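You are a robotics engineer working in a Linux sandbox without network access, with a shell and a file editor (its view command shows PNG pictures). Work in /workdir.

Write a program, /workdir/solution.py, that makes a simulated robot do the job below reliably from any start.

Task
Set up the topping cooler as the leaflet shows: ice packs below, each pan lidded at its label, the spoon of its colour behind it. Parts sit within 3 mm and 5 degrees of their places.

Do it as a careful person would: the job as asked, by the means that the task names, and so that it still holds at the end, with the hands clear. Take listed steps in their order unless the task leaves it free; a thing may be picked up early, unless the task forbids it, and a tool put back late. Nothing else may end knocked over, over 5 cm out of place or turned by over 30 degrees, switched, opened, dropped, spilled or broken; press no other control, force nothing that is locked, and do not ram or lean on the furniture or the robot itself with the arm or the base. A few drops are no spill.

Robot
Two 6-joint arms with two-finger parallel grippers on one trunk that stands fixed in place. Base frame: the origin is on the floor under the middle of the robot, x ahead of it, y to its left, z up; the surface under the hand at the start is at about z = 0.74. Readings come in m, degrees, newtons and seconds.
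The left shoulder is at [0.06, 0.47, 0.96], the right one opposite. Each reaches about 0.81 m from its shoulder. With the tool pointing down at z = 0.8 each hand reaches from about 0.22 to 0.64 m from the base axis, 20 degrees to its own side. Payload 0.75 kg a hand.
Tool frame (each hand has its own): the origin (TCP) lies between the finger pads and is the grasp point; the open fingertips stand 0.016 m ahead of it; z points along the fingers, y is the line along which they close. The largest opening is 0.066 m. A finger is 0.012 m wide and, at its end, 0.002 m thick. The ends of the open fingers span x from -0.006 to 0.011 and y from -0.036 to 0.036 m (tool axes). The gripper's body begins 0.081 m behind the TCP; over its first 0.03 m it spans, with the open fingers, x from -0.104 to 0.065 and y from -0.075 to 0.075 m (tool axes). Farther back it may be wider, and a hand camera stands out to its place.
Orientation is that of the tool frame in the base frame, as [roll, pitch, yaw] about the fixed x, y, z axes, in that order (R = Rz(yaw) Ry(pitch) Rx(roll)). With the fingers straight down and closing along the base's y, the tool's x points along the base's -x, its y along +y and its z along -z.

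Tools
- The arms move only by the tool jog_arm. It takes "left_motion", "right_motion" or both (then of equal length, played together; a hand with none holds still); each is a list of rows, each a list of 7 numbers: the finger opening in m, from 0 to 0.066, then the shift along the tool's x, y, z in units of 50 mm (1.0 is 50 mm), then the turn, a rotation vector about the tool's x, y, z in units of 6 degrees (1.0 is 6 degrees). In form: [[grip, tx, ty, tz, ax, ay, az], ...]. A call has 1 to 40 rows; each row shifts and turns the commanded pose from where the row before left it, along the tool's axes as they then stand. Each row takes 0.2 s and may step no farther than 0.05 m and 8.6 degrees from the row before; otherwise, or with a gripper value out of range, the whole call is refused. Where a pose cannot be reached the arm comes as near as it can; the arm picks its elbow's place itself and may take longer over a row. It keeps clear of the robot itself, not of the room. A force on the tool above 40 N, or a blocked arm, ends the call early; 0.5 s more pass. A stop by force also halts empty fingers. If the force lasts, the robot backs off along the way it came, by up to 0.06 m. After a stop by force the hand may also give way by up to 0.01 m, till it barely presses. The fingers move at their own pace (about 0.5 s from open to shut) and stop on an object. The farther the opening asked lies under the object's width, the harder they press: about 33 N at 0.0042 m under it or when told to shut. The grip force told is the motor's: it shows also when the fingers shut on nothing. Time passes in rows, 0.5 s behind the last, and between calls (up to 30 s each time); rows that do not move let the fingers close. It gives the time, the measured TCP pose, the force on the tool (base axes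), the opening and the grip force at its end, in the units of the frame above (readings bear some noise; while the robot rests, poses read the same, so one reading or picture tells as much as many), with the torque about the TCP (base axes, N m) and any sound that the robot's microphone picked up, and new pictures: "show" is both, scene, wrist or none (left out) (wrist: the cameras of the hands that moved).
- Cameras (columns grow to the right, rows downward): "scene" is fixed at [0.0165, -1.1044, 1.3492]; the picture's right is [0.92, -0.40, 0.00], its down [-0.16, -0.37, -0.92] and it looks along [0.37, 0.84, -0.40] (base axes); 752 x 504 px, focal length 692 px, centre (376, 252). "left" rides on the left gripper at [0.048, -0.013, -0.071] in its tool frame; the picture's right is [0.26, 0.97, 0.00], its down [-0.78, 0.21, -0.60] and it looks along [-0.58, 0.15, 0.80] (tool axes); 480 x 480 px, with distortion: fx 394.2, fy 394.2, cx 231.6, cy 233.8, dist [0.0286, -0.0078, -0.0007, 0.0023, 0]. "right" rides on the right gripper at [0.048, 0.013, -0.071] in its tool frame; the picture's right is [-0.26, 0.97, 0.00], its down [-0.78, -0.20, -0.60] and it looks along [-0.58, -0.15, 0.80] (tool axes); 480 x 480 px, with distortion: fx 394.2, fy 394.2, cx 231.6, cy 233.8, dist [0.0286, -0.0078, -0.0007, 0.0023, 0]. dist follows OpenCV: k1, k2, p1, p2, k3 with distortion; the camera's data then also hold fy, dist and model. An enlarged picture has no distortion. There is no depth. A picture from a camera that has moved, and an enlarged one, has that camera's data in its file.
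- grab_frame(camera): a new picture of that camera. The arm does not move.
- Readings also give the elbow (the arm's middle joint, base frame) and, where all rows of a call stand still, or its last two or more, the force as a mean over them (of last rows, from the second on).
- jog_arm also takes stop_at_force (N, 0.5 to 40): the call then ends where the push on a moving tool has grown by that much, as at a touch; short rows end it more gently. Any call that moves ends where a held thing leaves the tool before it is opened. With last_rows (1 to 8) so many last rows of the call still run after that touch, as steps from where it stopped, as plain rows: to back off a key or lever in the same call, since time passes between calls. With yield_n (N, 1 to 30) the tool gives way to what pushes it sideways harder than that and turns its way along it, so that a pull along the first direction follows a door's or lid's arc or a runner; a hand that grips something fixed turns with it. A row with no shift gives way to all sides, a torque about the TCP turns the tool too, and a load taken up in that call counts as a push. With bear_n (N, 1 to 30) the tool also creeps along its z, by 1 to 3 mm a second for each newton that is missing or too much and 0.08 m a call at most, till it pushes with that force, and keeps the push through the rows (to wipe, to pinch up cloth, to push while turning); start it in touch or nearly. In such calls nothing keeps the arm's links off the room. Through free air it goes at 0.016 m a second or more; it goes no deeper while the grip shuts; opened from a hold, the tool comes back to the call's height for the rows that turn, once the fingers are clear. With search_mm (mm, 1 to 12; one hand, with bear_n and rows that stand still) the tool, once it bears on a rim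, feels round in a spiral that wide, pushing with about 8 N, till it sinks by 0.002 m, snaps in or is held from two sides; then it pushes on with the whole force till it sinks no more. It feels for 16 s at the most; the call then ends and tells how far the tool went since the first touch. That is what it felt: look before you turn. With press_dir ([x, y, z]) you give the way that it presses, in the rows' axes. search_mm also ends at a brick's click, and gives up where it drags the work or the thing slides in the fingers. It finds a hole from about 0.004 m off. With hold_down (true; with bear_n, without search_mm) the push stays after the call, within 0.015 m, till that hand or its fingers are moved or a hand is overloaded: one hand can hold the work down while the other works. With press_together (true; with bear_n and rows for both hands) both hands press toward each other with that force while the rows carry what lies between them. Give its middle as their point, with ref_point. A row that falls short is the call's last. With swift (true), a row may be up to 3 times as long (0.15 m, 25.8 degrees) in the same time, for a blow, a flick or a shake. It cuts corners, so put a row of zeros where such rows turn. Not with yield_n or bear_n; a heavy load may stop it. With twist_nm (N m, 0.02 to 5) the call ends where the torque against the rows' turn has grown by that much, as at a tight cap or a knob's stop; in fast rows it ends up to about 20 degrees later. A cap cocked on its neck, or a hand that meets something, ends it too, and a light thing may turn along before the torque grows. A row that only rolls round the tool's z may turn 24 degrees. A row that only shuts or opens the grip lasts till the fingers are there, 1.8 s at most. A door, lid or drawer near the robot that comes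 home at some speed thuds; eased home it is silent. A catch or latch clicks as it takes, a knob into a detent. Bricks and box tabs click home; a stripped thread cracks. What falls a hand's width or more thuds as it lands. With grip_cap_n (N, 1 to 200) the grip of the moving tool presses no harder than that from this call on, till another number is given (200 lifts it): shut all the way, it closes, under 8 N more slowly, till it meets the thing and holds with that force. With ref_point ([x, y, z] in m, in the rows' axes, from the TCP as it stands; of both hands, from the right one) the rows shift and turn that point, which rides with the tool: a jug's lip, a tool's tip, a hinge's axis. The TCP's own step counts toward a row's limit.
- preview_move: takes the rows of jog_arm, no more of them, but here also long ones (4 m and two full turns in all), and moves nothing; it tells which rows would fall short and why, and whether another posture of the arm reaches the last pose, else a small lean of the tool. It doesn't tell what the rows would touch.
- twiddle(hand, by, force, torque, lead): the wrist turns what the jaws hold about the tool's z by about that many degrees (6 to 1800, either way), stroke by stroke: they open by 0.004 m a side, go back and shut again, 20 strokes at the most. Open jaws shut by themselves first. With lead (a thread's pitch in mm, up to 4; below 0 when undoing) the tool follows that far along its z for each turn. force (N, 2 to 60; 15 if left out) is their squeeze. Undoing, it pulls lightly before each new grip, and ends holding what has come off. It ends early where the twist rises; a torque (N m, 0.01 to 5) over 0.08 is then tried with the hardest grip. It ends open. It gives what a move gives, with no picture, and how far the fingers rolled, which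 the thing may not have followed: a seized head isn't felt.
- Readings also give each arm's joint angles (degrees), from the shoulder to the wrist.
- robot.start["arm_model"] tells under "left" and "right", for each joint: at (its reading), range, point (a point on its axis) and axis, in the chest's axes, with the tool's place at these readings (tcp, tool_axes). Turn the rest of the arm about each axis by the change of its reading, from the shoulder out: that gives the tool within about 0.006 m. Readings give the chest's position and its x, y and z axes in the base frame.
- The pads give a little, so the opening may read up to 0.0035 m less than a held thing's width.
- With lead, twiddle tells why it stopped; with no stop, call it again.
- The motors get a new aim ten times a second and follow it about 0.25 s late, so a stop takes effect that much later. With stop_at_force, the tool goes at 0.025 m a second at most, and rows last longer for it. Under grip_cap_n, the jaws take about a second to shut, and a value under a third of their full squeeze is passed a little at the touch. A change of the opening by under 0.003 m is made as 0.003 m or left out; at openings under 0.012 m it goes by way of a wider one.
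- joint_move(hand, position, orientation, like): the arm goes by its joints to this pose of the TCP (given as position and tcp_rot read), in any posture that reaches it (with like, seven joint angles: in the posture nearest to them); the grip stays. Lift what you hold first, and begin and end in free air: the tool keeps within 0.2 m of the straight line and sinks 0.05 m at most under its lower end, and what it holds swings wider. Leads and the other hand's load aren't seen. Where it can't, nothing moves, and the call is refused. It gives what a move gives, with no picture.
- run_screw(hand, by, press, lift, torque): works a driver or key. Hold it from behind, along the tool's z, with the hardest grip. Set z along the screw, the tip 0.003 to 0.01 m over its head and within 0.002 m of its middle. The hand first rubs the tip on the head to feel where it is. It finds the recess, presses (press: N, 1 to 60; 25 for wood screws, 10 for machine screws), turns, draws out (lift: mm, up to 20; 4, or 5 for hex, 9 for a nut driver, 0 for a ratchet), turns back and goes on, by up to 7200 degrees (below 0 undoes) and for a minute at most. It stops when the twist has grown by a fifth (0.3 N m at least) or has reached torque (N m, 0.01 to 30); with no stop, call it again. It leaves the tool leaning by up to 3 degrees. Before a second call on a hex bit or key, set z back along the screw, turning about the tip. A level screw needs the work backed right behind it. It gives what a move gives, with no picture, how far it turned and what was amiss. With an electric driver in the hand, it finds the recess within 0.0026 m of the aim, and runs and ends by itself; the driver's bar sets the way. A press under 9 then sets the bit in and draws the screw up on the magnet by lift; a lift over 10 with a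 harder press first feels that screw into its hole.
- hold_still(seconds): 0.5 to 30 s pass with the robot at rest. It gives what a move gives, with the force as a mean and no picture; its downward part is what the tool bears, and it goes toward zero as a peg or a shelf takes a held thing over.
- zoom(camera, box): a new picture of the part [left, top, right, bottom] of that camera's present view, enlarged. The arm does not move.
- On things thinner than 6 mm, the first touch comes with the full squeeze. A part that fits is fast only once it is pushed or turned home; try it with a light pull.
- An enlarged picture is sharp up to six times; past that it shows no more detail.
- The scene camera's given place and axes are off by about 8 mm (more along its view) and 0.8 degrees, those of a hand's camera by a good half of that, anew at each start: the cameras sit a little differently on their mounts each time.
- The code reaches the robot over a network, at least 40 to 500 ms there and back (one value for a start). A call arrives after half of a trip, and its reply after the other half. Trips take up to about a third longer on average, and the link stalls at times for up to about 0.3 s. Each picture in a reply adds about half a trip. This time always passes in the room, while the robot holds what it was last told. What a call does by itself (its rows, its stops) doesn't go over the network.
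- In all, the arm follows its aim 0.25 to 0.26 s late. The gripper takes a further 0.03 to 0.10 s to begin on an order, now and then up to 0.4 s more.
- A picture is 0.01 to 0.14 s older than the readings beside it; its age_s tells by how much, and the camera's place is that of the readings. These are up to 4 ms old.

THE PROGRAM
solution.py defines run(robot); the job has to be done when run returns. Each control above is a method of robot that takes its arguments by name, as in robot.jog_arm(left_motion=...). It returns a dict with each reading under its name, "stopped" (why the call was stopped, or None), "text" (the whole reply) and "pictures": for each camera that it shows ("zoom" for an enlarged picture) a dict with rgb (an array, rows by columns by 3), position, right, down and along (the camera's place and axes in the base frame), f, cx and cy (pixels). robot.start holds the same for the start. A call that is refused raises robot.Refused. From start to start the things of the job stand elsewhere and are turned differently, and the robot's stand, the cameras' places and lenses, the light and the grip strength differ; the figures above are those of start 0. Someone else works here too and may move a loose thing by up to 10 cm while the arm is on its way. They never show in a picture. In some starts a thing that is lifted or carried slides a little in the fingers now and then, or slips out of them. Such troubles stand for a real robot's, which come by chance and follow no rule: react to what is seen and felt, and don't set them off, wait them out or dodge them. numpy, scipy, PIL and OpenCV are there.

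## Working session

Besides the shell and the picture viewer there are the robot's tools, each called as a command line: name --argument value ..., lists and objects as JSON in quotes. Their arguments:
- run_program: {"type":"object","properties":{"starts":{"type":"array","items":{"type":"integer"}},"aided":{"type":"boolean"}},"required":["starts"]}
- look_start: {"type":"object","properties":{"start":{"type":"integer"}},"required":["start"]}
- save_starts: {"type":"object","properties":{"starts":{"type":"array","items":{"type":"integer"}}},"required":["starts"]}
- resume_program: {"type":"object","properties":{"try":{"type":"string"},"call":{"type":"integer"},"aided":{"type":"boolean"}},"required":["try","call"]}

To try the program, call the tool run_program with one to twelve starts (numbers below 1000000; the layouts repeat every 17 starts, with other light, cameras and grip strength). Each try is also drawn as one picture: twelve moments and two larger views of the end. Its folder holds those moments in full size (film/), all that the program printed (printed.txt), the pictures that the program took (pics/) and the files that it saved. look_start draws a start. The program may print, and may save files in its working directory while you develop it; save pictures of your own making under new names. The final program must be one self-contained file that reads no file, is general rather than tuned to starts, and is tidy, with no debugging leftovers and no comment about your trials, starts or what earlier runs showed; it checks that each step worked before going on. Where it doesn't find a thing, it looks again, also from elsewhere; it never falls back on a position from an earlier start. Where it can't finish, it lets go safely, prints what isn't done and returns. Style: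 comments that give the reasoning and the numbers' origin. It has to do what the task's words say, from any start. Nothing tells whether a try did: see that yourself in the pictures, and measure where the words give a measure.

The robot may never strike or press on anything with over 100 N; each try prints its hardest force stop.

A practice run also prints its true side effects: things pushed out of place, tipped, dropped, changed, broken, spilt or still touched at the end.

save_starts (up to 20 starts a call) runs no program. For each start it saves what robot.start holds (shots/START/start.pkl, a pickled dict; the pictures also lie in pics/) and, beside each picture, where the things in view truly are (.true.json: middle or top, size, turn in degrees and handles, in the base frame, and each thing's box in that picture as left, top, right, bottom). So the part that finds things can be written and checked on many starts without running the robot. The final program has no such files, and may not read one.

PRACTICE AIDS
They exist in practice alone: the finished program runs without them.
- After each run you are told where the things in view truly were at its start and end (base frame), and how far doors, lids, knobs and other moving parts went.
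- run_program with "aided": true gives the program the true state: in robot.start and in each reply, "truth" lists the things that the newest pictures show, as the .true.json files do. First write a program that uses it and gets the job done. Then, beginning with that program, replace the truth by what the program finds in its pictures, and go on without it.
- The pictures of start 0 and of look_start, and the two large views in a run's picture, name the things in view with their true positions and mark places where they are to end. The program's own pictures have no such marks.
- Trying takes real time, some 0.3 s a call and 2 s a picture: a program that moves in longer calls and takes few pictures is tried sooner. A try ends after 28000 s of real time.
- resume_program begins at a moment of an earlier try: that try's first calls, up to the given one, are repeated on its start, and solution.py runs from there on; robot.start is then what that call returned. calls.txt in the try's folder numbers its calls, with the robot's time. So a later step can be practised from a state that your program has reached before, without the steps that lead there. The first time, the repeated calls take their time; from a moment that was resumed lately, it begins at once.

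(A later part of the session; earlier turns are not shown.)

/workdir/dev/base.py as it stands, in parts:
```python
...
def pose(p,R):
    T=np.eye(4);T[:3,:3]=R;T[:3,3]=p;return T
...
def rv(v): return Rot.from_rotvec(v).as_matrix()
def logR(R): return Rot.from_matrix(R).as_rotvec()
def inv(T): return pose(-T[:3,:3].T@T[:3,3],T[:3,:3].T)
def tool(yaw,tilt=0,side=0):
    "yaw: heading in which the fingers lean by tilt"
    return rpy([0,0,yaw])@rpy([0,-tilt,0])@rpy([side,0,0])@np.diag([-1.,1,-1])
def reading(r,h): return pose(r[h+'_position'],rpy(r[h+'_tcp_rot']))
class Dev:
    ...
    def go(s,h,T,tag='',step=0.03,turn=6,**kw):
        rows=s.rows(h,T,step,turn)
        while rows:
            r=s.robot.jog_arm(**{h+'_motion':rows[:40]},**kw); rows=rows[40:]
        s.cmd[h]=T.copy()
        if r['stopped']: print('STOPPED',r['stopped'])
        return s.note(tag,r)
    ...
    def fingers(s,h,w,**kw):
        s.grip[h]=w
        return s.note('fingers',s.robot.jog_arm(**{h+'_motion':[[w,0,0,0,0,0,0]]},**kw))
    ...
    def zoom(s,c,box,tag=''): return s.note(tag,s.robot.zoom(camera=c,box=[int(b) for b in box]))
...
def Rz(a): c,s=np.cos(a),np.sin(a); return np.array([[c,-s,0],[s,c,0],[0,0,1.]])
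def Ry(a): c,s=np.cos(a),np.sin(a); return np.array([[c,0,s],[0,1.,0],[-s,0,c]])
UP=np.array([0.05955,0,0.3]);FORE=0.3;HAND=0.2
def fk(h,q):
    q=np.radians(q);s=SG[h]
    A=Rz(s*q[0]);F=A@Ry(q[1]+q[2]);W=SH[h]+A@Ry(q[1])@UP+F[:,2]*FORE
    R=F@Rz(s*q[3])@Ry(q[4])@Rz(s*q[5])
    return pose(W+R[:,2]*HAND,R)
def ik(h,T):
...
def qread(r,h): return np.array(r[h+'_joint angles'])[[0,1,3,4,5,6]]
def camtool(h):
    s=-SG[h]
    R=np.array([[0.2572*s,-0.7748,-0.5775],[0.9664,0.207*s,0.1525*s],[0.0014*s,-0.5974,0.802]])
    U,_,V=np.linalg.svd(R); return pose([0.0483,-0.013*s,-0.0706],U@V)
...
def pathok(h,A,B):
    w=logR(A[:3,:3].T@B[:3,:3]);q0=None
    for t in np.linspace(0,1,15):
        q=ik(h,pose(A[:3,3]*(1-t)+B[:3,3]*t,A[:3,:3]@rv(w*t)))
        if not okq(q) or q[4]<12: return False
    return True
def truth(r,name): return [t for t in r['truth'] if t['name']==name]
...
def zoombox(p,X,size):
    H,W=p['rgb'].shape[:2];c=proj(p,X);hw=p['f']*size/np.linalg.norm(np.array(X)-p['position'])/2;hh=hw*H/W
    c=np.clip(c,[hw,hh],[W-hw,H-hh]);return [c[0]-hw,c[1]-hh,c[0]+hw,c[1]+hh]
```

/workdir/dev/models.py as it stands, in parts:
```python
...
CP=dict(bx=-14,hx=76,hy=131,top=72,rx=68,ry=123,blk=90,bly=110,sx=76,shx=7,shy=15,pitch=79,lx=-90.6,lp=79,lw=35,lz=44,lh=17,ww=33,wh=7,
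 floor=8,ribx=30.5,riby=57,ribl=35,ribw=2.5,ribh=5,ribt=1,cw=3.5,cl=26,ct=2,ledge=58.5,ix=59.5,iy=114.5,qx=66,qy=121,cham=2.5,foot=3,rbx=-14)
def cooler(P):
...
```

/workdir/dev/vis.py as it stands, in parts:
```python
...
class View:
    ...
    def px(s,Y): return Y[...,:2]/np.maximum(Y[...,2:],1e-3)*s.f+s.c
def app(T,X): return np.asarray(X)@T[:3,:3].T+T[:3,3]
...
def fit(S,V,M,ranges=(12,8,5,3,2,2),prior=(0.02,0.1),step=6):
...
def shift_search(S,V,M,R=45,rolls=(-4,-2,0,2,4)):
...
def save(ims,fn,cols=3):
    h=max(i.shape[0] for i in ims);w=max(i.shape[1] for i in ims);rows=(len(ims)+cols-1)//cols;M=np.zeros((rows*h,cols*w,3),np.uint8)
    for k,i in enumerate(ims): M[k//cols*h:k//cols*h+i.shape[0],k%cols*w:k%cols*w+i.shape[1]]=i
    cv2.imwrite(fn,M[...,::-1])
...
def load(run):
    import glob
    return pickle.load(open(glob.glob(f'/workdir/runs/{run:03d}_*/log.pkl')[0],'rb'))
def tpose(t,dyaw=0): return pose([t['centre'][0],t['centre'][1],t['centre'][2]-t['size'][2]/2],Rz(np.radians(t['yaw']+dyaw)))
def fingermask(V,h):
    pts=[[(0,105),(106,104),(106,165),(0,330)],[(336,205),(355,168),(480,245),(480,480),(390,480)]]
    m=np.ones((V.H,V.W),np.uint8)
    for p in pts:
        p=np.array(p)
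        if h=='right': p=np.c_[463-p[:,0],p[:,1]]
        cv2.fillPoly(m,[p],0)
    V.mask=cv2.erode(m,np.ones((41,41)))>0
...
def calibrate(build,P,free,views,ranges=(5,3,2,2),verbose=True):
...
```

View /workdir/dev/m1.png

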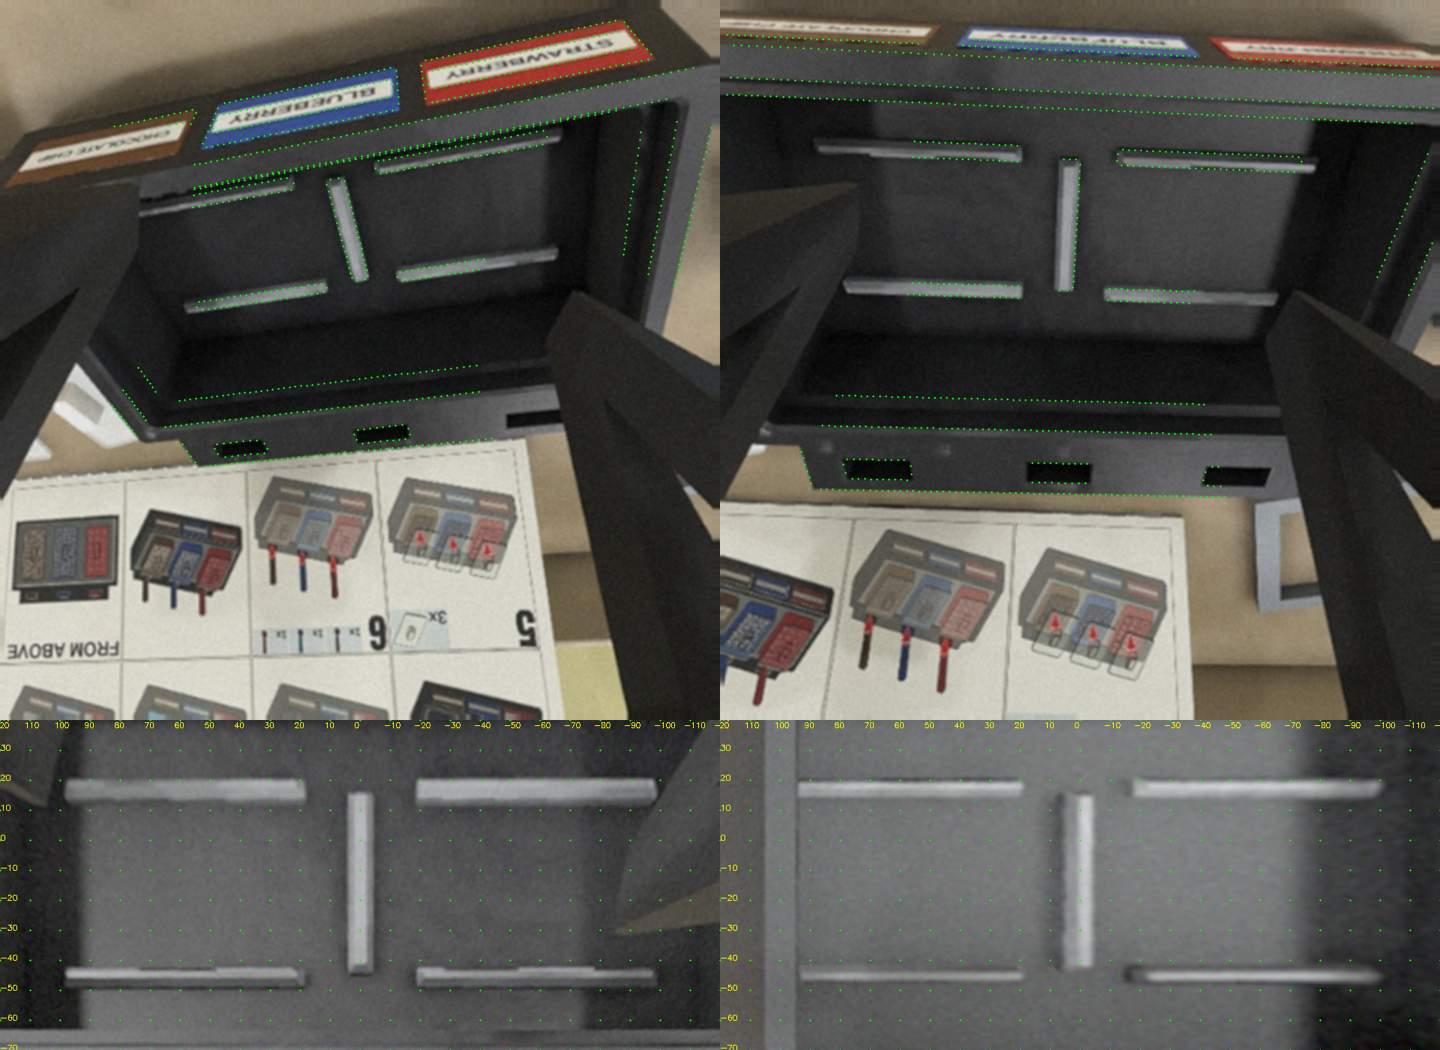

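```bash
cd /workdir/dev; python3 - <<'E'
import re
s=open('models.py').read()
s=re.sub(r"CP=dict\(.*?\)\n","CP=dict(bx=-14,hx=76,hy=131,top=72,rx=68,ry=123,blk=90,bly=110,sx=76,shx=6.6,shy=14.6,pitch=79,lx=-90.6,lp=79,lw=35,lz=44.6,lh=17.5,ww=33.2,wh=7.2,\n floor=12,ribx=31.5,riby=58,ribl=40,ribw=3,ribh=6,ribt=1.5,cw=4,cl=30,ct=2,ledge=58,ix=60,iy=115,qx=66,qy=121,cham=2,foot=3.3,rbx=-14)\n",s,1,re.S)
open('models.py','w').write(s)
E
cat > t2.py <<'E'
from models import *
views=pickle.load(open('o.pkl','rb'))
free='sx shx shy lx lw lz lh ww wh ribx riby ribl ribw ribh ribt ct cw cl ledge ix iy cham foot'.split()
P=calibrate(cooler,CP,free,views,ranges=(3,2,2))
S=cooler(P)
st,log=load(5);Tc=tpose(truth(st,'topping cooler')[0],90);data=[]
for d in log:
    if 'pictures' in d and d['pictures']:
        h,p=list(d['pictures'].items())[0];V=View(p);fingermask(V,h);M0=inv(V.T)@Tc
        M=shift_search(S,V,M0,rolls=(-6,-4,-2,0,2,4,6));M,q,n=fit(S,V,M,prior=(0.01,0.05))
        T=reading(d,h);X=inv(T)@V.T;Tt=Tc@inv(M)@inv(X);E=inv(T)@Tt
        data.append((h,d,Tc@inv(M),q))
        print(h[0],d['tag'][:2],round(q,2),n,'base',((Tt[:3,3]-T[:3,3])*1e3).round(1),np.degrees(logR(Tt[:3,:3]@T[:3,:3].T)).round(1),'tool',(E[:3,3]*1e3).round(1),np.degrees(logR(E[:3,:3])).round(1),qread(d,h).round(0))
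pickle.dump([(h,{k:v for k,v in d.items() if k!='pictures'},C,q) for h,d,C,q in data],open('err5.pkl','wb'))
E
python3 t2.py | sed 's/  */ /g'
```

```text
sx=76.20(0.06) shx=6.33(0.05) shy=14.36(0.09) lx=-90.86(0.04) lw=35.04(0.05) lz=44.85(0.07) lh=17.55(0.05) ww=33.27(0.08) wh=7.20(0.03) ribx=31.51(0.03) riby=58.88(0.13) ribl=40.01(0.13) ribw=3.06(0.02) ribh=6.62(0.32) ribt=1.09(0.41) ct=2.42(0.32) cw=4.17(0.05) cl=30.06(0.19) ledge=58.20(0.04) ix=59.87(0.03) iy=114.92(0.05) cham=1.73(0.04) foot=3.95(4.47)
[0.83 0.64 0.76 0.67 0.78 0.87 0.81 0.68 0.46 0.77 0.57 0.75 0.75 0.44 0.74 0.82 0.81 0.85 0.8 0.82 0.8 0.88 0.79 0.85 0.76 0.79 0.84 0.74 0.8 ]
l co 0.69 429 base [-0.5 -3. -6.1] [-0. -0.3 -5.7] tool [-1.2 0. 6.7] [1.3 0.1 5.5] [ 21. 32. 62. 16. 84. -78.]
l co 0.84 688 base [ 6.1 2. -7.4] [ 1.7 0.3 -5.6] tool [-3.5 4.1 8.2] [-0.4 0.9 5.8] [48. 27. 75. -5. 68. 28.]
l co 0.71 548 base [ 1.1 -3. -7. ] [ 0.6 -0.7 -5.5] tool [-0.8 0.5 7.6] [1. 0.5 5.5] [ 28. 24. 84. 16. 61. -56.]
l co 0.82 418 base [-0.2 -1.3 -8.1] [ 0.2 -0.1 -5.6] tool [-0. -0.3 8.2] [0.8 0.3 5.5] [ 30. 31. 65. 8. 79. -54.]
l co 0.89 676 base [ 5.3 2.7 -7.5] [ 0.9 0.7 -5.6] tool [-4.8 3.3 7.5] [-0.7 0.8 5.6] [45. 53. 31. -0. 96. 38.]
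l co 0.91 466 base [ 5.5 -0.1 -7.7] [ 2.3 -0.4 -5.2] tool [-1.7 3.2 8.7] [-0.3 1.1 5.6] [ 47. 7. 102. -4. 53. 12.]
l co 0.88 476 base [ 2.9 0.3 -7.4] [ 0.8 0.6 -5.5] tool [-1. 2.6 7.4] [0.3 1. 5.5] [ 40. 38. 58. 1. 80. -14.]
l co 0.69 518 base [ 0.2 -3. -6.7] [ 0.2 -0.4 -5.6] tool [-1. 0.3 7.3] [1.2 0.3 5.5] [ 23. 28. 72. 16. 74. -70.]
l co 0.84 401 base [-1. -1.7 -8. ] [ 0.3 0. -5.7] tool [-0.6 -1.1 8.2] [0.7 0.3 5.6] [ 29. 30. 58. 6. 88. -57.]
l co 0.63 539 base [ 5. 6. -8.3] [ 2.4 -0.7 -5.1] tool [3.6 7.8 7.5] [-0.2 1.2 5.6] [ 41. 16. 102. 2. 40. -3.]
l co 0.81 556 base [ 3.5 -0.1 -7.6] [ 1.1 0.3 -5.6] tool [-1.8 2.4 7.8] [0.1 1. 5.6] [42. 20. 72. 1. 82. -2.]
l co 0.79 635 base [ 3.9 1.3 -7.2] [ 0.8 0.5 -5.7] tool [-2.2 3.4 7.2] [-0.2 0.9 5.7] [44. 33. 54. -0. 92. 8.]
l co 0.74 607 base [ 4.4 7.7 -7.4] [ 1.5 0.2 -5.4] tool [3.8 8.5 6.8] [0.1 1.2 5.5] [41. 20. 83. 1. 66. -6.]
l co 0.79 483 base [ 9.6 -12.7 -5.6] [ 3.4 0.8 -4.7] tool [ -4. -14.4 7.8] [-1.3 0. 5.7] [ 67. 38. 57. -24. 81. 81.]
r co 0.86 369 base [-0.1 0.3 8.3] [ 3.2 0.5 -4.3] tool [-3.5 0.2 -7.5] [ 0.7 -3.1 4.4] [ 34. 29. 74. 19. 63. -52.]
r co 0.9 605 base [-2.8 2.9 6.2] [ 3.5 0.8 -3.4] tool [-1.8 3.9 -5.9] [-2. -1.9 4.1] [52. 38. 58. -2. 69. 5.]
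r co 0.93 463 base [-3.5 2.9 5.8] [ 3.6 1.2 -3.6] tool [-1.2 4.4 -5.8] [-1.9 -1.1 4.7] [ 58. 29. 78. -11. 53. 26.]
r co 0.9 576 base [-2.4 2.1 6.8] [ 3.5 0.9 -3.7] tool [-2.4 3.1 -6.4] [-1.6 -2. 4.5] [51. 33. 70. -1. 56. 3.]
r co 0.85 409 base [0.4 0.9 8.1] [ 3.3 0.6 -4.3] tool [-4. -0.1 -7.2] [ 0.4 -3. 4.5] [ 38. 30. 74. 16. 59. -44.]
r co 0.89 626 base [-3. 3.2 5.5] [ 3.5 0.9 -3.3] tool [-1. 4.3 -5.4] [-2.3 -1.4 4. ] [55. 41. 52. -5. 72. 18.]
r co 0.95 485 base [-3.8 4. 5.3] [ 3.3 1.1 -3.1] tool [-0.2 5.3 -5.5] [-2.5 -0.7 3.9] [60. 36. 54. -8. 78. 29.]
r co 0.81 446 base [-1.7 1.9 6.9] [ 3.4 0.5 -3.9] tool [-3.4 2.1 -6.1] [-0.1 -3.2 4.1] [ 42. 40. 57. 10. 69. -36.]
r co 0.93 440 base [-2.4 2.6 6.8] [ 3.6 1. -3.8] tool [-3. 3.5 -6.1] [-1.3 -2. 4.7] [52. 21. 88. -2. 48. 4.]
r co 0.78 483 base [-2.6 2. 5.5] [ 3.5 0.4 -3.4] tool [-2. 3.1 -5.2] [-0.9 -3.2 3.6] [ 45. 45. 43. 5. 82. -25.]
r co 0.9 526 base [-3. 3.8 5.9] [ 3.3 1. -3.4] tool [-1.6 4.8 -5.7] [-2.2 -1.4 4.1] [55. 39. 56. -5. 70. 16.]
r co 0.96 545 base [-3.7 2.9 4.3] [ 3.6 1.2 -2.4] tool [ 1.3 3.3 -5.3] [-2.4 0.7 3.7] [ 66. 59. 25. -20. 84. 58.]
r co 0.76 461 base [-3.2 2.2 5. ] [ 3.5 0.2 -3. ] tool [-1.7 3.7 -4.8] [-0.9 -3.2 3.2] [ 45. 51. 27. 4. 93. -24.]
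r co 0.85 425 base [-0.1 0.5 7.5] [ 3.1 0.8 -4.4] tool [-3.2 0.3 -6.8] [ 0.1 -2.8 4.6] [ 39. 33. 72. 15. 58. -42.]
l j0 0.82 665 base [ 4.8 2.2 -7.4] [ 0.7 0.7 -5.6] tool [-3.7 3.8 7.4] [-0.5 0.9 5.6] [45. 53. 29. 0. 99. 24.]
l j0 0.87 518 base [ 4.7 1.6 -7.5] [ 0.7 0.8 -5.6] tool [-4.1 3. 7.5] [-0.5 1. 5.6] [44. 53. 30. 0. 99. 24.]
l j0 0.88 484 base [ 4. 2. -7.3] [ 0.7 0.8 -5.7] tool [-3.2 3.1 7.3] [-0.5 1. 5.7] [ 42. 52. 29. 0. 100. 24.]
l j0 0.84 526 base [ 4.5 1.9 -7.1] [ 0.7 0.8 -5.6] tool [-3.7 3.3 7.1] [-0.5 1. 5.6] [43. 53. 29. 0. 99. 24.]
l j1 0.87 521 base [ 4.4 2. -7.1] [ 0.6 0.9 -5.6] tool [-3.7 3.3 7. ] [-0.4 1. 5.6] [43. 54. 30. 0. 99. 24.]
l j1 0.84 519 base [ 4.4 2.2 -7.3] [ 0.7 0.9 -5.6] tool [-3.6 3.5 7.2] [-0.5 1. 5.6] [ 43. 54. 27. 0. 100. 24.]
l j1 0.81 532 base [ 4.5 1.8 -7.9] [ 0.9 0.7 -5.6] tool [-3.5 3.3 8. ] [-0.5 1. 5.6] [ 44. 51. 28. 0. 100. 24.]
l j1 0.83 526 base [ 4.4 1.7 -7.1] [ 0.8 0.8 -5.6] tool [-3.6 3.1 7.1] [-0.5 1. 5.6] [44. 52. 28. 0. 99. 24.]
l j2 0.76 520 base [ 4.3 5.2 -7. ] [ 0.5 0.8 -5.6] tool [-2.6 6.2 7. ] [-0.4 0.9 5.6] [44. 53. 30. 0. 99. 24.]
l j2 0.83 522 base [ 4.2 1.9 -7. ] [ 0.7 0.7 -5.6] tool [-3.4 3.2 7. ] [-0.5 0.9 5.6] [ 44. 53. 27. 0. 101. 24.]
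l j2 0.8 519 base [ 4.2 2. -7.3] [ 0.9 0.7 -5.6] tool [-3.1 3.4 7.3] [-0.5 1. 5.6] [ 44. 53. 26. 0. 100. 24.]
l j2 0.86 517 base [ 4.5 1.8 -7.2] [ 0.7 0.8 -5.6] tool [-3.7 3.2 7.2] [-0.5 1. 5.6] [ 44. 53. 28. 0. 100. 24.]
l j3 0.7 501 base [ 4.5 20.8 -7.4] [ 0.3 0.5 -5.7] tool [ 2.8 21.4 6.5] [-0.4 0.9 5.6] [44. 53. 29. 4. 99. 23.]
l j3 0.86 520 base [ 4.3 1.8 -7.2] [ 0.7 0.9 -5.6] tool [-3.6 3.1 7.2] [-0.5 1. 5.6] [44. 52. 30. 0. 98. 24.]
l j3 0.83 494 base [ 4.5 2.3 -7.1] [ 0.9 1.1 -5.6] tool [-3.4 3.3 7.3] [-0.4 1. 5.6] [ 44. 52. 29. -4. 100. 24.]
l j3 0.84 522 base [ 4.4 2.1 -5.8] [ 0.7 0.7 -5.6] tool [-3.4 3.5 5.8] [-0.5 0.9 5.6] [ 44. 53. 28. 0. 100. 24.]
l j4 0.89 520 base [ 4.1 2.6 -7.3] [ 0.4 1. -5.6] tool [-3.4 3.6 7.1] [-0.4 0.9 5.6] [ 44. 53. 29. 0. 103. 24.]
l j4 0.86 526 base [ 4.2 1.8 -7.1] [ 0.8 0.9 -5.6] tool [-3.4 3.1 7.1] [-0.5 1. 5.6] [ 44. 53. 28. 0. 100. 24.]
l j4 0.49 514 base [-7.7 -0.1 -6.8] [ 1.3 -2.6 -5.5] tool [ 7.6 -2.6 6.4] [-1.8 -1.8 5.7] [44. 53. 26. 0. 97. 24.]
l j4 0.85 518 base [ 4.5 2. -7.1] [ 0.8 0.8 -5.6] tool [-3.6 3.4 7.1] [-0.5 1. 5.6] [ 44. 53. 28. 0. 100. 24.]
l j5 0.84 541 base [ 4.2 2. -7.2] [ 0.8 0.8 -5.7] tool [-3.5 3.1 7.2] [-0.6 1. 5.7] [ 44. 53. 27. 0. 100. 27.]
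l j5 0.87 521 base [ 4.3 1.9 -7.2] [ 0.7 0.8 -5.6] tool [-3.5 3.2 7.2] [-0.5 1. 5.6] [44. 53. 28. 0. 99. 24.]
l j5 0.84 498 base [ 4.3 1.7 -7.1] [ 0.8 0.8 -5.6] tool [-3.3 3.3 7. ] [-0.5 1. 5.6] [44. 53. 28. 0. 99. 20.]
l j5 0.86 519 base [ 4.7 2. -7.3] [ 0.7 0.8 -5.6] tool [-3.8 3.4 7.2] [-0.5 1. 5.6] [ 44. 53. 28. 0. 100. 23.]<stdin>:3: DeprecationWarning: 'count' is passed as positional argument
```

```bash
cd /workdir/dev; cat > t3.py <<'E'
from models import *
from scipy.optimize import least_squares
data=pickle.load(open('err5.pkl','rb'))
def torques(h,q,m=(1.0,0.6,0.9),c=(0.15,0.09)):
    def U(q):
        T=fk(h,q);W=T[:3,3]-0.2*T[:3,2];e=(Ry(np.radians(q[1]))@UP)[2]+0.96
        return 9.8*(0.8*(e+.96)/2+0.7*(e+W[2])/2+0.7*(W[2]+T[2,2]*0.09-0.01*T[2,0]))
    return np.array([-(U(q+np.eye(6)[i]*.01)-U(q))/np.radians(.01) for i in range(6)])
for h in('left','right'):
    D=[(ik(h,reading(d,h)),C) for hh,d,C,q in data if hh==h]
    tq=[torques(h,q) for q,C in D]
    for mode in (0,1,2):
        def res(x):
            out=[]
            for (q,C),t in zip(D,tq):
                T=fk(h,q+x[:6]+(x[12:18]*t if mode else 0))@pose(x[6:9]/1e3,rv(np.radians(x[9:12])))@camtool(h)
                if mode==2: T=pose(x[18:21]/1e3,rv(np.radians(x[21:24])))@T
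                P=[0,0,0.27]
                out.append(np.r_[(app(T,P)-app(C,P))*1e3/0.3,np.degrees(logR(T[:3,:3]@C[:3,:3].T))/0.1])
            return np.r_[np.ravel(out),x[:6]/[1,1,1,3,3,5],x[6:9]/4,x[9:12]/.5,x[12:18]/1,x[18:21]/2,x[21:]/.3]
        s=least_squares(res,np.zeros(24),loss='cauchy',f_scale=2);x=s.x;r=res(x)[:-24].reshape(-1,6)*[.3,.3,.3,.1,.1,.1]
        print(h,mode,x[:6].round(2),x[6:12].round(2),x[12:18].round(2),x[18:].round(2));print('   med',np.median(abs(r),0).round(2),'p85',np.percentile(abs(r),85,0).round(2))
    print(r[:14].round(1))
print(tq[0])
E
python3 t3.py | sed 's/  */ /g'
```

```text
left 0 [-0.32 0.16 -0.09 0.04 0.88 -5.89] [-4.69 0.14 6.36 -0.14 0.13 0.04] [0. 0. 0. 0. 0. 0.] [0. 0. 0. 0. 0. 0.]
 med [0.17 0.21 0.27 0.06 0.05 0.04] p85 [0.37 1.21 0.81 0.12 0.16 0.07]
left 1 [-0.37 0.97 0.43 0.07 0.97 -5.93] [-4.24 -0.16 5.66 -0.15 0.1 0.04] [-0. -0.08 -0.25 -0.53 -0.01 0.05] [0. 0. 0. 0. 0. 0.]
 med [0.16 0.19 0.19 0.06 0.05 0.04] p85 [0.44 1.22 0.47 0.13 0.13 0.07]
left 2 [-0.37 0.03 1.18 0.07 1.15 -5.83] [-3.09 0.08 6.63 -0.08 -0.12 0.04] [ 0. -0.02 -0.35 -0.16 0.05 0.05] [ 0.79 0.33 -1.11 0.09 0.08 -0.1 ]
 med [0.15 0.12 0.13 0.05 0.05 0.03] p85 [0.42 1.02 0.42 0.11 0.12 0.07]
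[[ 0.2 0.1 -0.2 -0.1 -0.2 0. ]
 [ 0. 0.4 -0.1 0.1 -0.1 0.2]
 [-0.4 -0.1 0.1 -0. -0.1 -0.1]
 [ 0. 0.2 0.2 0.2 0.3 -0.1]
 [-0.2 -0.1 0.1 0.1 0. -0. ]
 [ 0.1 -0.3 -0.1 -0. -0. -0.1]
 [ 0.2 -0.1 -0. 0. -0. -0.1]
 [-0.1 -0.4 0.3 -0.1 -0.1 -0. ]
 [ 0.7 0.2 0.5 0.1 0.4 0. ]
 [-0.5 -7.5 0.3 -0.1 0.2 -0. ]
 [ 0.2 -0. -0.1 0.1 0.1 0. ]
 [-0. -0. -0.2 0.1 0.1 0.1]
 [-0.2 -8.2 -0.1 -0. -0.1 -0.1]
 [-0.1 17.2 -0.1 0. 0. 0. ]]
right 0 [-0.48 -0.85 0.61 2.3 -1.57 2.69] [ 3.01 2.09 -0.18 0.36 -0.23 0.03] [0. 0. 0. 0. 0. 0.] [0. 0. 0. 0. 0. 0.]
 med [0.12 0.21 0.54 0.05 0.05 0.1 ] p85 [0.61 0.55 1. 0.17 0.2 0.12]
right 1 [-0.46 -1.56 0.9 2.28 -1.61 2.71] [ 3.02 1.94 -0.06 0.35 -0.08 0.03] [-0. 0.08 -0.03 -0.57 -0.7 0.01] [0. 0. 0. 0. 0. 0.]
 med [0.12 0.26 0.26 0.08 0.05 0.06] p85 [0.45 0.52 0.46 0.27 0.21 0.1 ]
right 2 [-0.06 0.57 -0.35 2.2 -1.8 2.66] [-1.23 1.5 -3.29 0.44 0.09 0.02] [-0. -0.03 -0.04 -0.59 -0.07 0.01] [-1.84 0.15 1.1 0.29 -0.03 -0.42]
 med [0.17 0.15 0.26 0.05 0.06 0.05] p85 [0.29 0.23 0.38 0.15 0.12 0.07]
[[ 0.2 0. -0.3 0. -0. 0.1]
 [ 0.2 -0.2 0.1 -0. -0.1 -0.1]
 [-0.3 0. 0.3 0.1 -0. -0. ]
 [-0.2 0.1 0.1 -0. 0. -0.1]
 [ 0. -0.1 -0.3 -0. -0.1 0. ]
 [ 0. 0. 0.4 -0. -0. -0. ]
 [ 0.2 0.1 -0. 0. -0.1 0. ]
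 [-0.4 0. 0. -0.1 0.1 0.1]
 [ 0.1 -0.4 -0.2 -0. 0.1 -0.1]
 [-0.2 -0.2 0.2 -0.2 0.1 0. ]
 [ 0.1 -0.2 -0.4 0.1 -0. -0.1]
 [ 0. 0.2 -0.3 -0. -0.1 0. ]
 [-0.3 0.2 -0. -0.2 0.1 0.1]
 [ 0.6 0.4 0.9 0.1 -0.3 0. ]]
[-0. 6.6785 3.2277 -0.2168 0.1847 0.0006]
```

```bash
cd /workdir/dev; python3 - <<'E'
from vis import *
st,log=load(7)
print([(i,d['tag']) for i,d in enumerate(log) if d.get('pictures')])
ims=[d['pictures']['zoom']['rgb'] for d in log[3:14] if d['tag'] in('strawberry pan','topping lid','red topping spoon')]
save([ims[0],ims[-1],ims[2]],'m1.png',2)
E
cat > e5.py <<'E'
def run(robot):
    D=Dev(robot)
    home={'left':pose([0.33,0.33,1.02],tool(0)),'right':pose([0.40,-0.40,0.92],tool(0))}
    for h in home: D.go(h,home[h])
    S=robot.start['pictures']['scene'];h='right'
    P=np.array([0.42,-0.36,0.9]);d=P+[0,0,0.08]-S['position'];a=np.degrees(np.arctan2(d[1],d[0]));el=np.degrees(np.arctan2(-d[2],np.hypot(*d[:2])))
    print(a,el)
    for R in (Rz(np.radians(a))@Ry(np.radians(el))@tool(-90),Rz(np.radians(a))@Ry(np.radians(el))@tool(0),Rz(np.radians(a))@Ry(np.radians(el))@tool(90),Rz(np.radians(a))@Ry(np.radians(el))@tool(45)):
        T=pose(P,R);print(pathok(h,D.cmd[h],T));D.go(h,T)
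        for w in (0.066,0.012):
            D.fingers(h,w);D.go(h,T)
            D.zoom('scene',zoombox(S,app(T,[-0.02,0,-0.1]),0.42),tag='grip')
            D.zoom('scene',zoombox(S,app(T,[0,0,-0.04]),0.21),tag='grip')
    D.go(h,home[h])
    for w in (0.066,0.054,0.03,0.012,0):
        D.fingers(h,w);D.go(h,home[h],show='wrist',tag='fing')
    D.save()
def app(T,X): return np.asarray(X)@T[:3,:3].T+T[:3,3]
E
cd ..; cat dev/base.py dev/e5.py > solution.py
```

```text
[(2, ''), (3, 'ice pack'), (4, 'ice pack'), (5, 'pan frame'), (6, 'strawberry pan'), (7, 'topping lid'), (8, 'red topping spoon'), (9, 'blueberry pan'), (10, 'topping lid'), (11, 'chocolate chip pan'), (12, 'topping lid'), (13, 'topping cooler'), (14, 'topping cooler'), (15, 'topping cooler'), (16, 'topping cooler'), (17, 'topping cooler'), (19, 'ice pack'), (20, 'ice pack'), (21, 'ice pack'), (22, 'ice pack'), (24, 'pan frame'), (25, 'pan frame'), (26, 'pan frame'), (27, 'pan frame'), (28, 'pan frame'), (29, 'pan frame'), (30, 'pan frame'), (31, 'pan frame'), (33, 'red topping spoon'), (34, 'red topping spoon'), (35, 'red topping spoon'), (36, 'red topping spoon'), (37, 'red topping spoon'), (38, 'red topping spoon'), (39, 'red topping spoon'), (40, 'red topping spoon'), (42, 'strawberry pan'), (43, 'strawberry pan'), (44, 'strawberry pan'), (45, 'strawberry pan'), (46, 'strawberry pan'), (47, 'strawberry pan'), (48, 'strawberry pan'), (49, 'strawberry pan'), (51, 'topping lid'), (52, 'topping lid'), (53, 'topping lid'), (54, 'topping lid'), (55, 'topping lid'), (56, 'topping lid'), (57, 'topping lid'), (58, 'topping lid')]
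```

View /workdir/dev/m1.png

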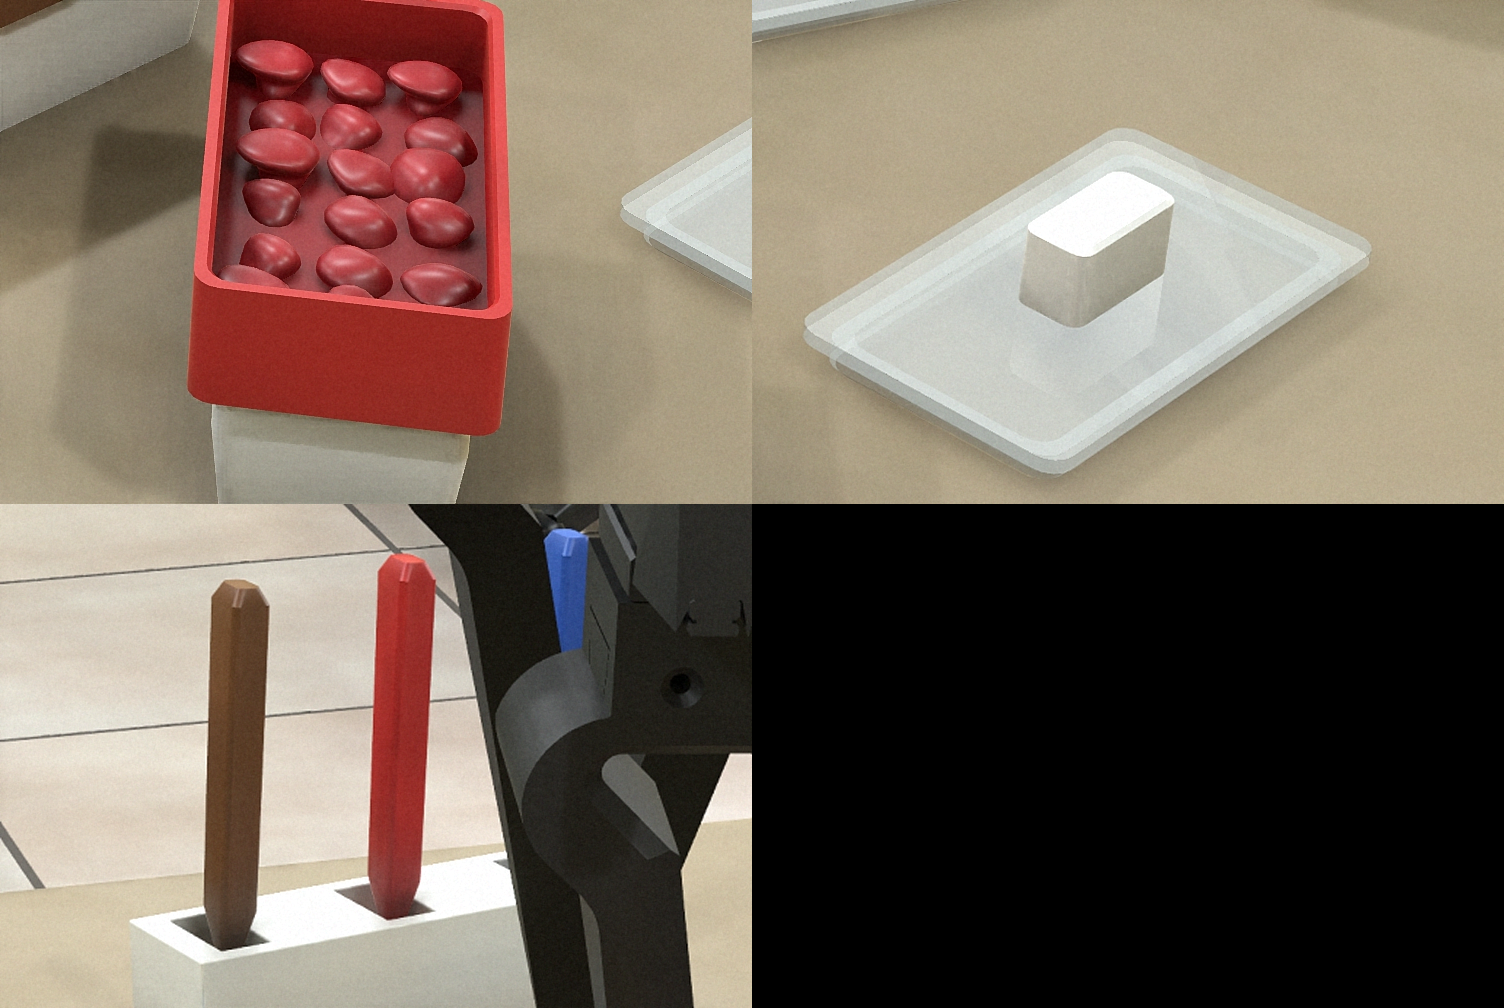

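run_program --starts '[1]' --aided true

```text
start 1: the program ran to its end; ended at 49 s after 49 calls; force stops 0; side effects: none; picture: runs/008_start1/film.png
truly, at the start (base frame, m): ice pack middle [0.362, 0.096, 0.75], turned 37.0 degrees; ice pack middle [0.483, 0.197, 0.75], turned -103.0 degrees; pan frame middle [0.763, 0.309, 0.746], turned 44.0 degrees; strawberry pan middle [0.473, -0.423, 0.77], turned -73.0 degrees; topping lid middle [0.633, -0.228, 0.753], turned -88.0 degrees; red topping spoon middle [0.458, 0.324, 0.81], turned -104.0 degrees; blueberry pan middle [0.5, -0.212, 0.77], turned -92.0 degrees; topping lid middle [0.641, -0.336, 0.753], turned -92.0 degrees; blue topping spoon middle [0.501, 0.313, 0.81], turned -104.0 degrees; chocolate chip pan middle [0.477, -0.319, 0.77], turned -89.0 degrees; topping lid middle [0.751, -0.422, 0.753], turned -89.0 degrees; brown topping spoon middle [0.414, 0.335, 0.81], turned -104.0 degrees; topping cooler middle [0.544, -0.03, 0.776], turned -90.0 degrees; spoon drying stand middle [0.453, 0.325, 0.765], turned -104.0 degrees
truly, at the end (base frame, m): ice pack middle [0.362, 0.096, 0.75], turned 37.0 degrees; ice pack middle [0.483, 0.197, 0.75], turned -103.0 degrees; pan frame middle [0.763, 0.309, 0.746], turned 44.0 degrees; strawberry pan middle [0.473, -0.423, 0.77], turned -73.0 degrees; topping lid middle [0.633, -0.228, 0.753], turned -88.0 degrees; red topping spoon middle [0.458, 0.324, 0.81], turned -104.0 degrees; blueberry pan middle [0.5, -0.212, 0.77], turned -92.0 degrees; topping lid middle [0.641, -0.336, 0.753], turned -92.0 degrees; blue topping spoon middle [0.501, 0.313, 0.81], turned -104.0 degrees; chocolate chip pan middle [0.477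, -0.319, 0.77], turned -89.0 degrees; topping lid middle [0.751, -0.422, 0.753], turned -89.0 degrees; brown topping spoon middle [0.414, 0.335, 0.81], turned -104.0 degrees; spoon drying stand middle [0.453, 0.325, 0.765], turned -104.0 degrees; black waffle grid middle [0.52, -0.75, 0.749], turned -90.0 degrees; topping cooler middle [0.544, -0.03, 0.776], turned -90.0 degrees
75.4971689265561 15.629066338084169
True
True
True
True
```

```bash
cd /workdir/dev; python3 - <<'E'
from vis import *
st,log=load(8)
G=[d for d in log if d['tag']=='grip']
last=None;items=[]
for d in log:
    if 'right_position' in d: last=d
    if d['tag']=='grip': items.append((View(d['pictures']['zoom']),reading(last,'right')))
def o(V,T,plane,k,rng):
    M=inv(V.T)@T
    a,b=np.meshgrid(np.arange(rng[0],rng[1],1/k),np.arange(rng[2],rng[3],1/k))
    X=(np.stack([a,0*a,b],-1) if plane=='x' else np.stack([0*a,a,b],-1))/1e3
    u=V.px(app(M,X)).astype(np.float32);im=cv2.remap(V.rgb,u[...,0],u[...,1],cv2.INTER_CUBIC);im=((im/255)**0.6*255).astype(np.uint8)
    for z in range(rng[2],rng[3],20):
        cv2.putText(im,str(z),(0,int((z-rng[2])*k)),0,0.35,(255,0,0))
        for x in range(rng[0],rng[1],20): cv2.drawMarker(im,(int((x-rng[0])*k),int((z-rng[2])*k)),(0,255,0),cv2.MARKER_CROSS,3)
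    for x in range(rng[0],rng[1],20): cv2.putText(im,str(x),(int((x-rng[0])*k)-8,im.shape[0]-4),0,0.33,(255,0,0))
    return im
save([o(*items[0],'x',2.6,(-160,100,-220,60)),o(*items[4],'y',2.6,(-120,140,-220,60))],'m1.png',2)
save([i[0].rgb for i in (items[1],items[7])],'m2.png',2)
save([d['pictures']['right']['rgb'] for d in log if d['tag']=='fing'][::2],'m3.png',3)
E
```

```text
(no output)
```

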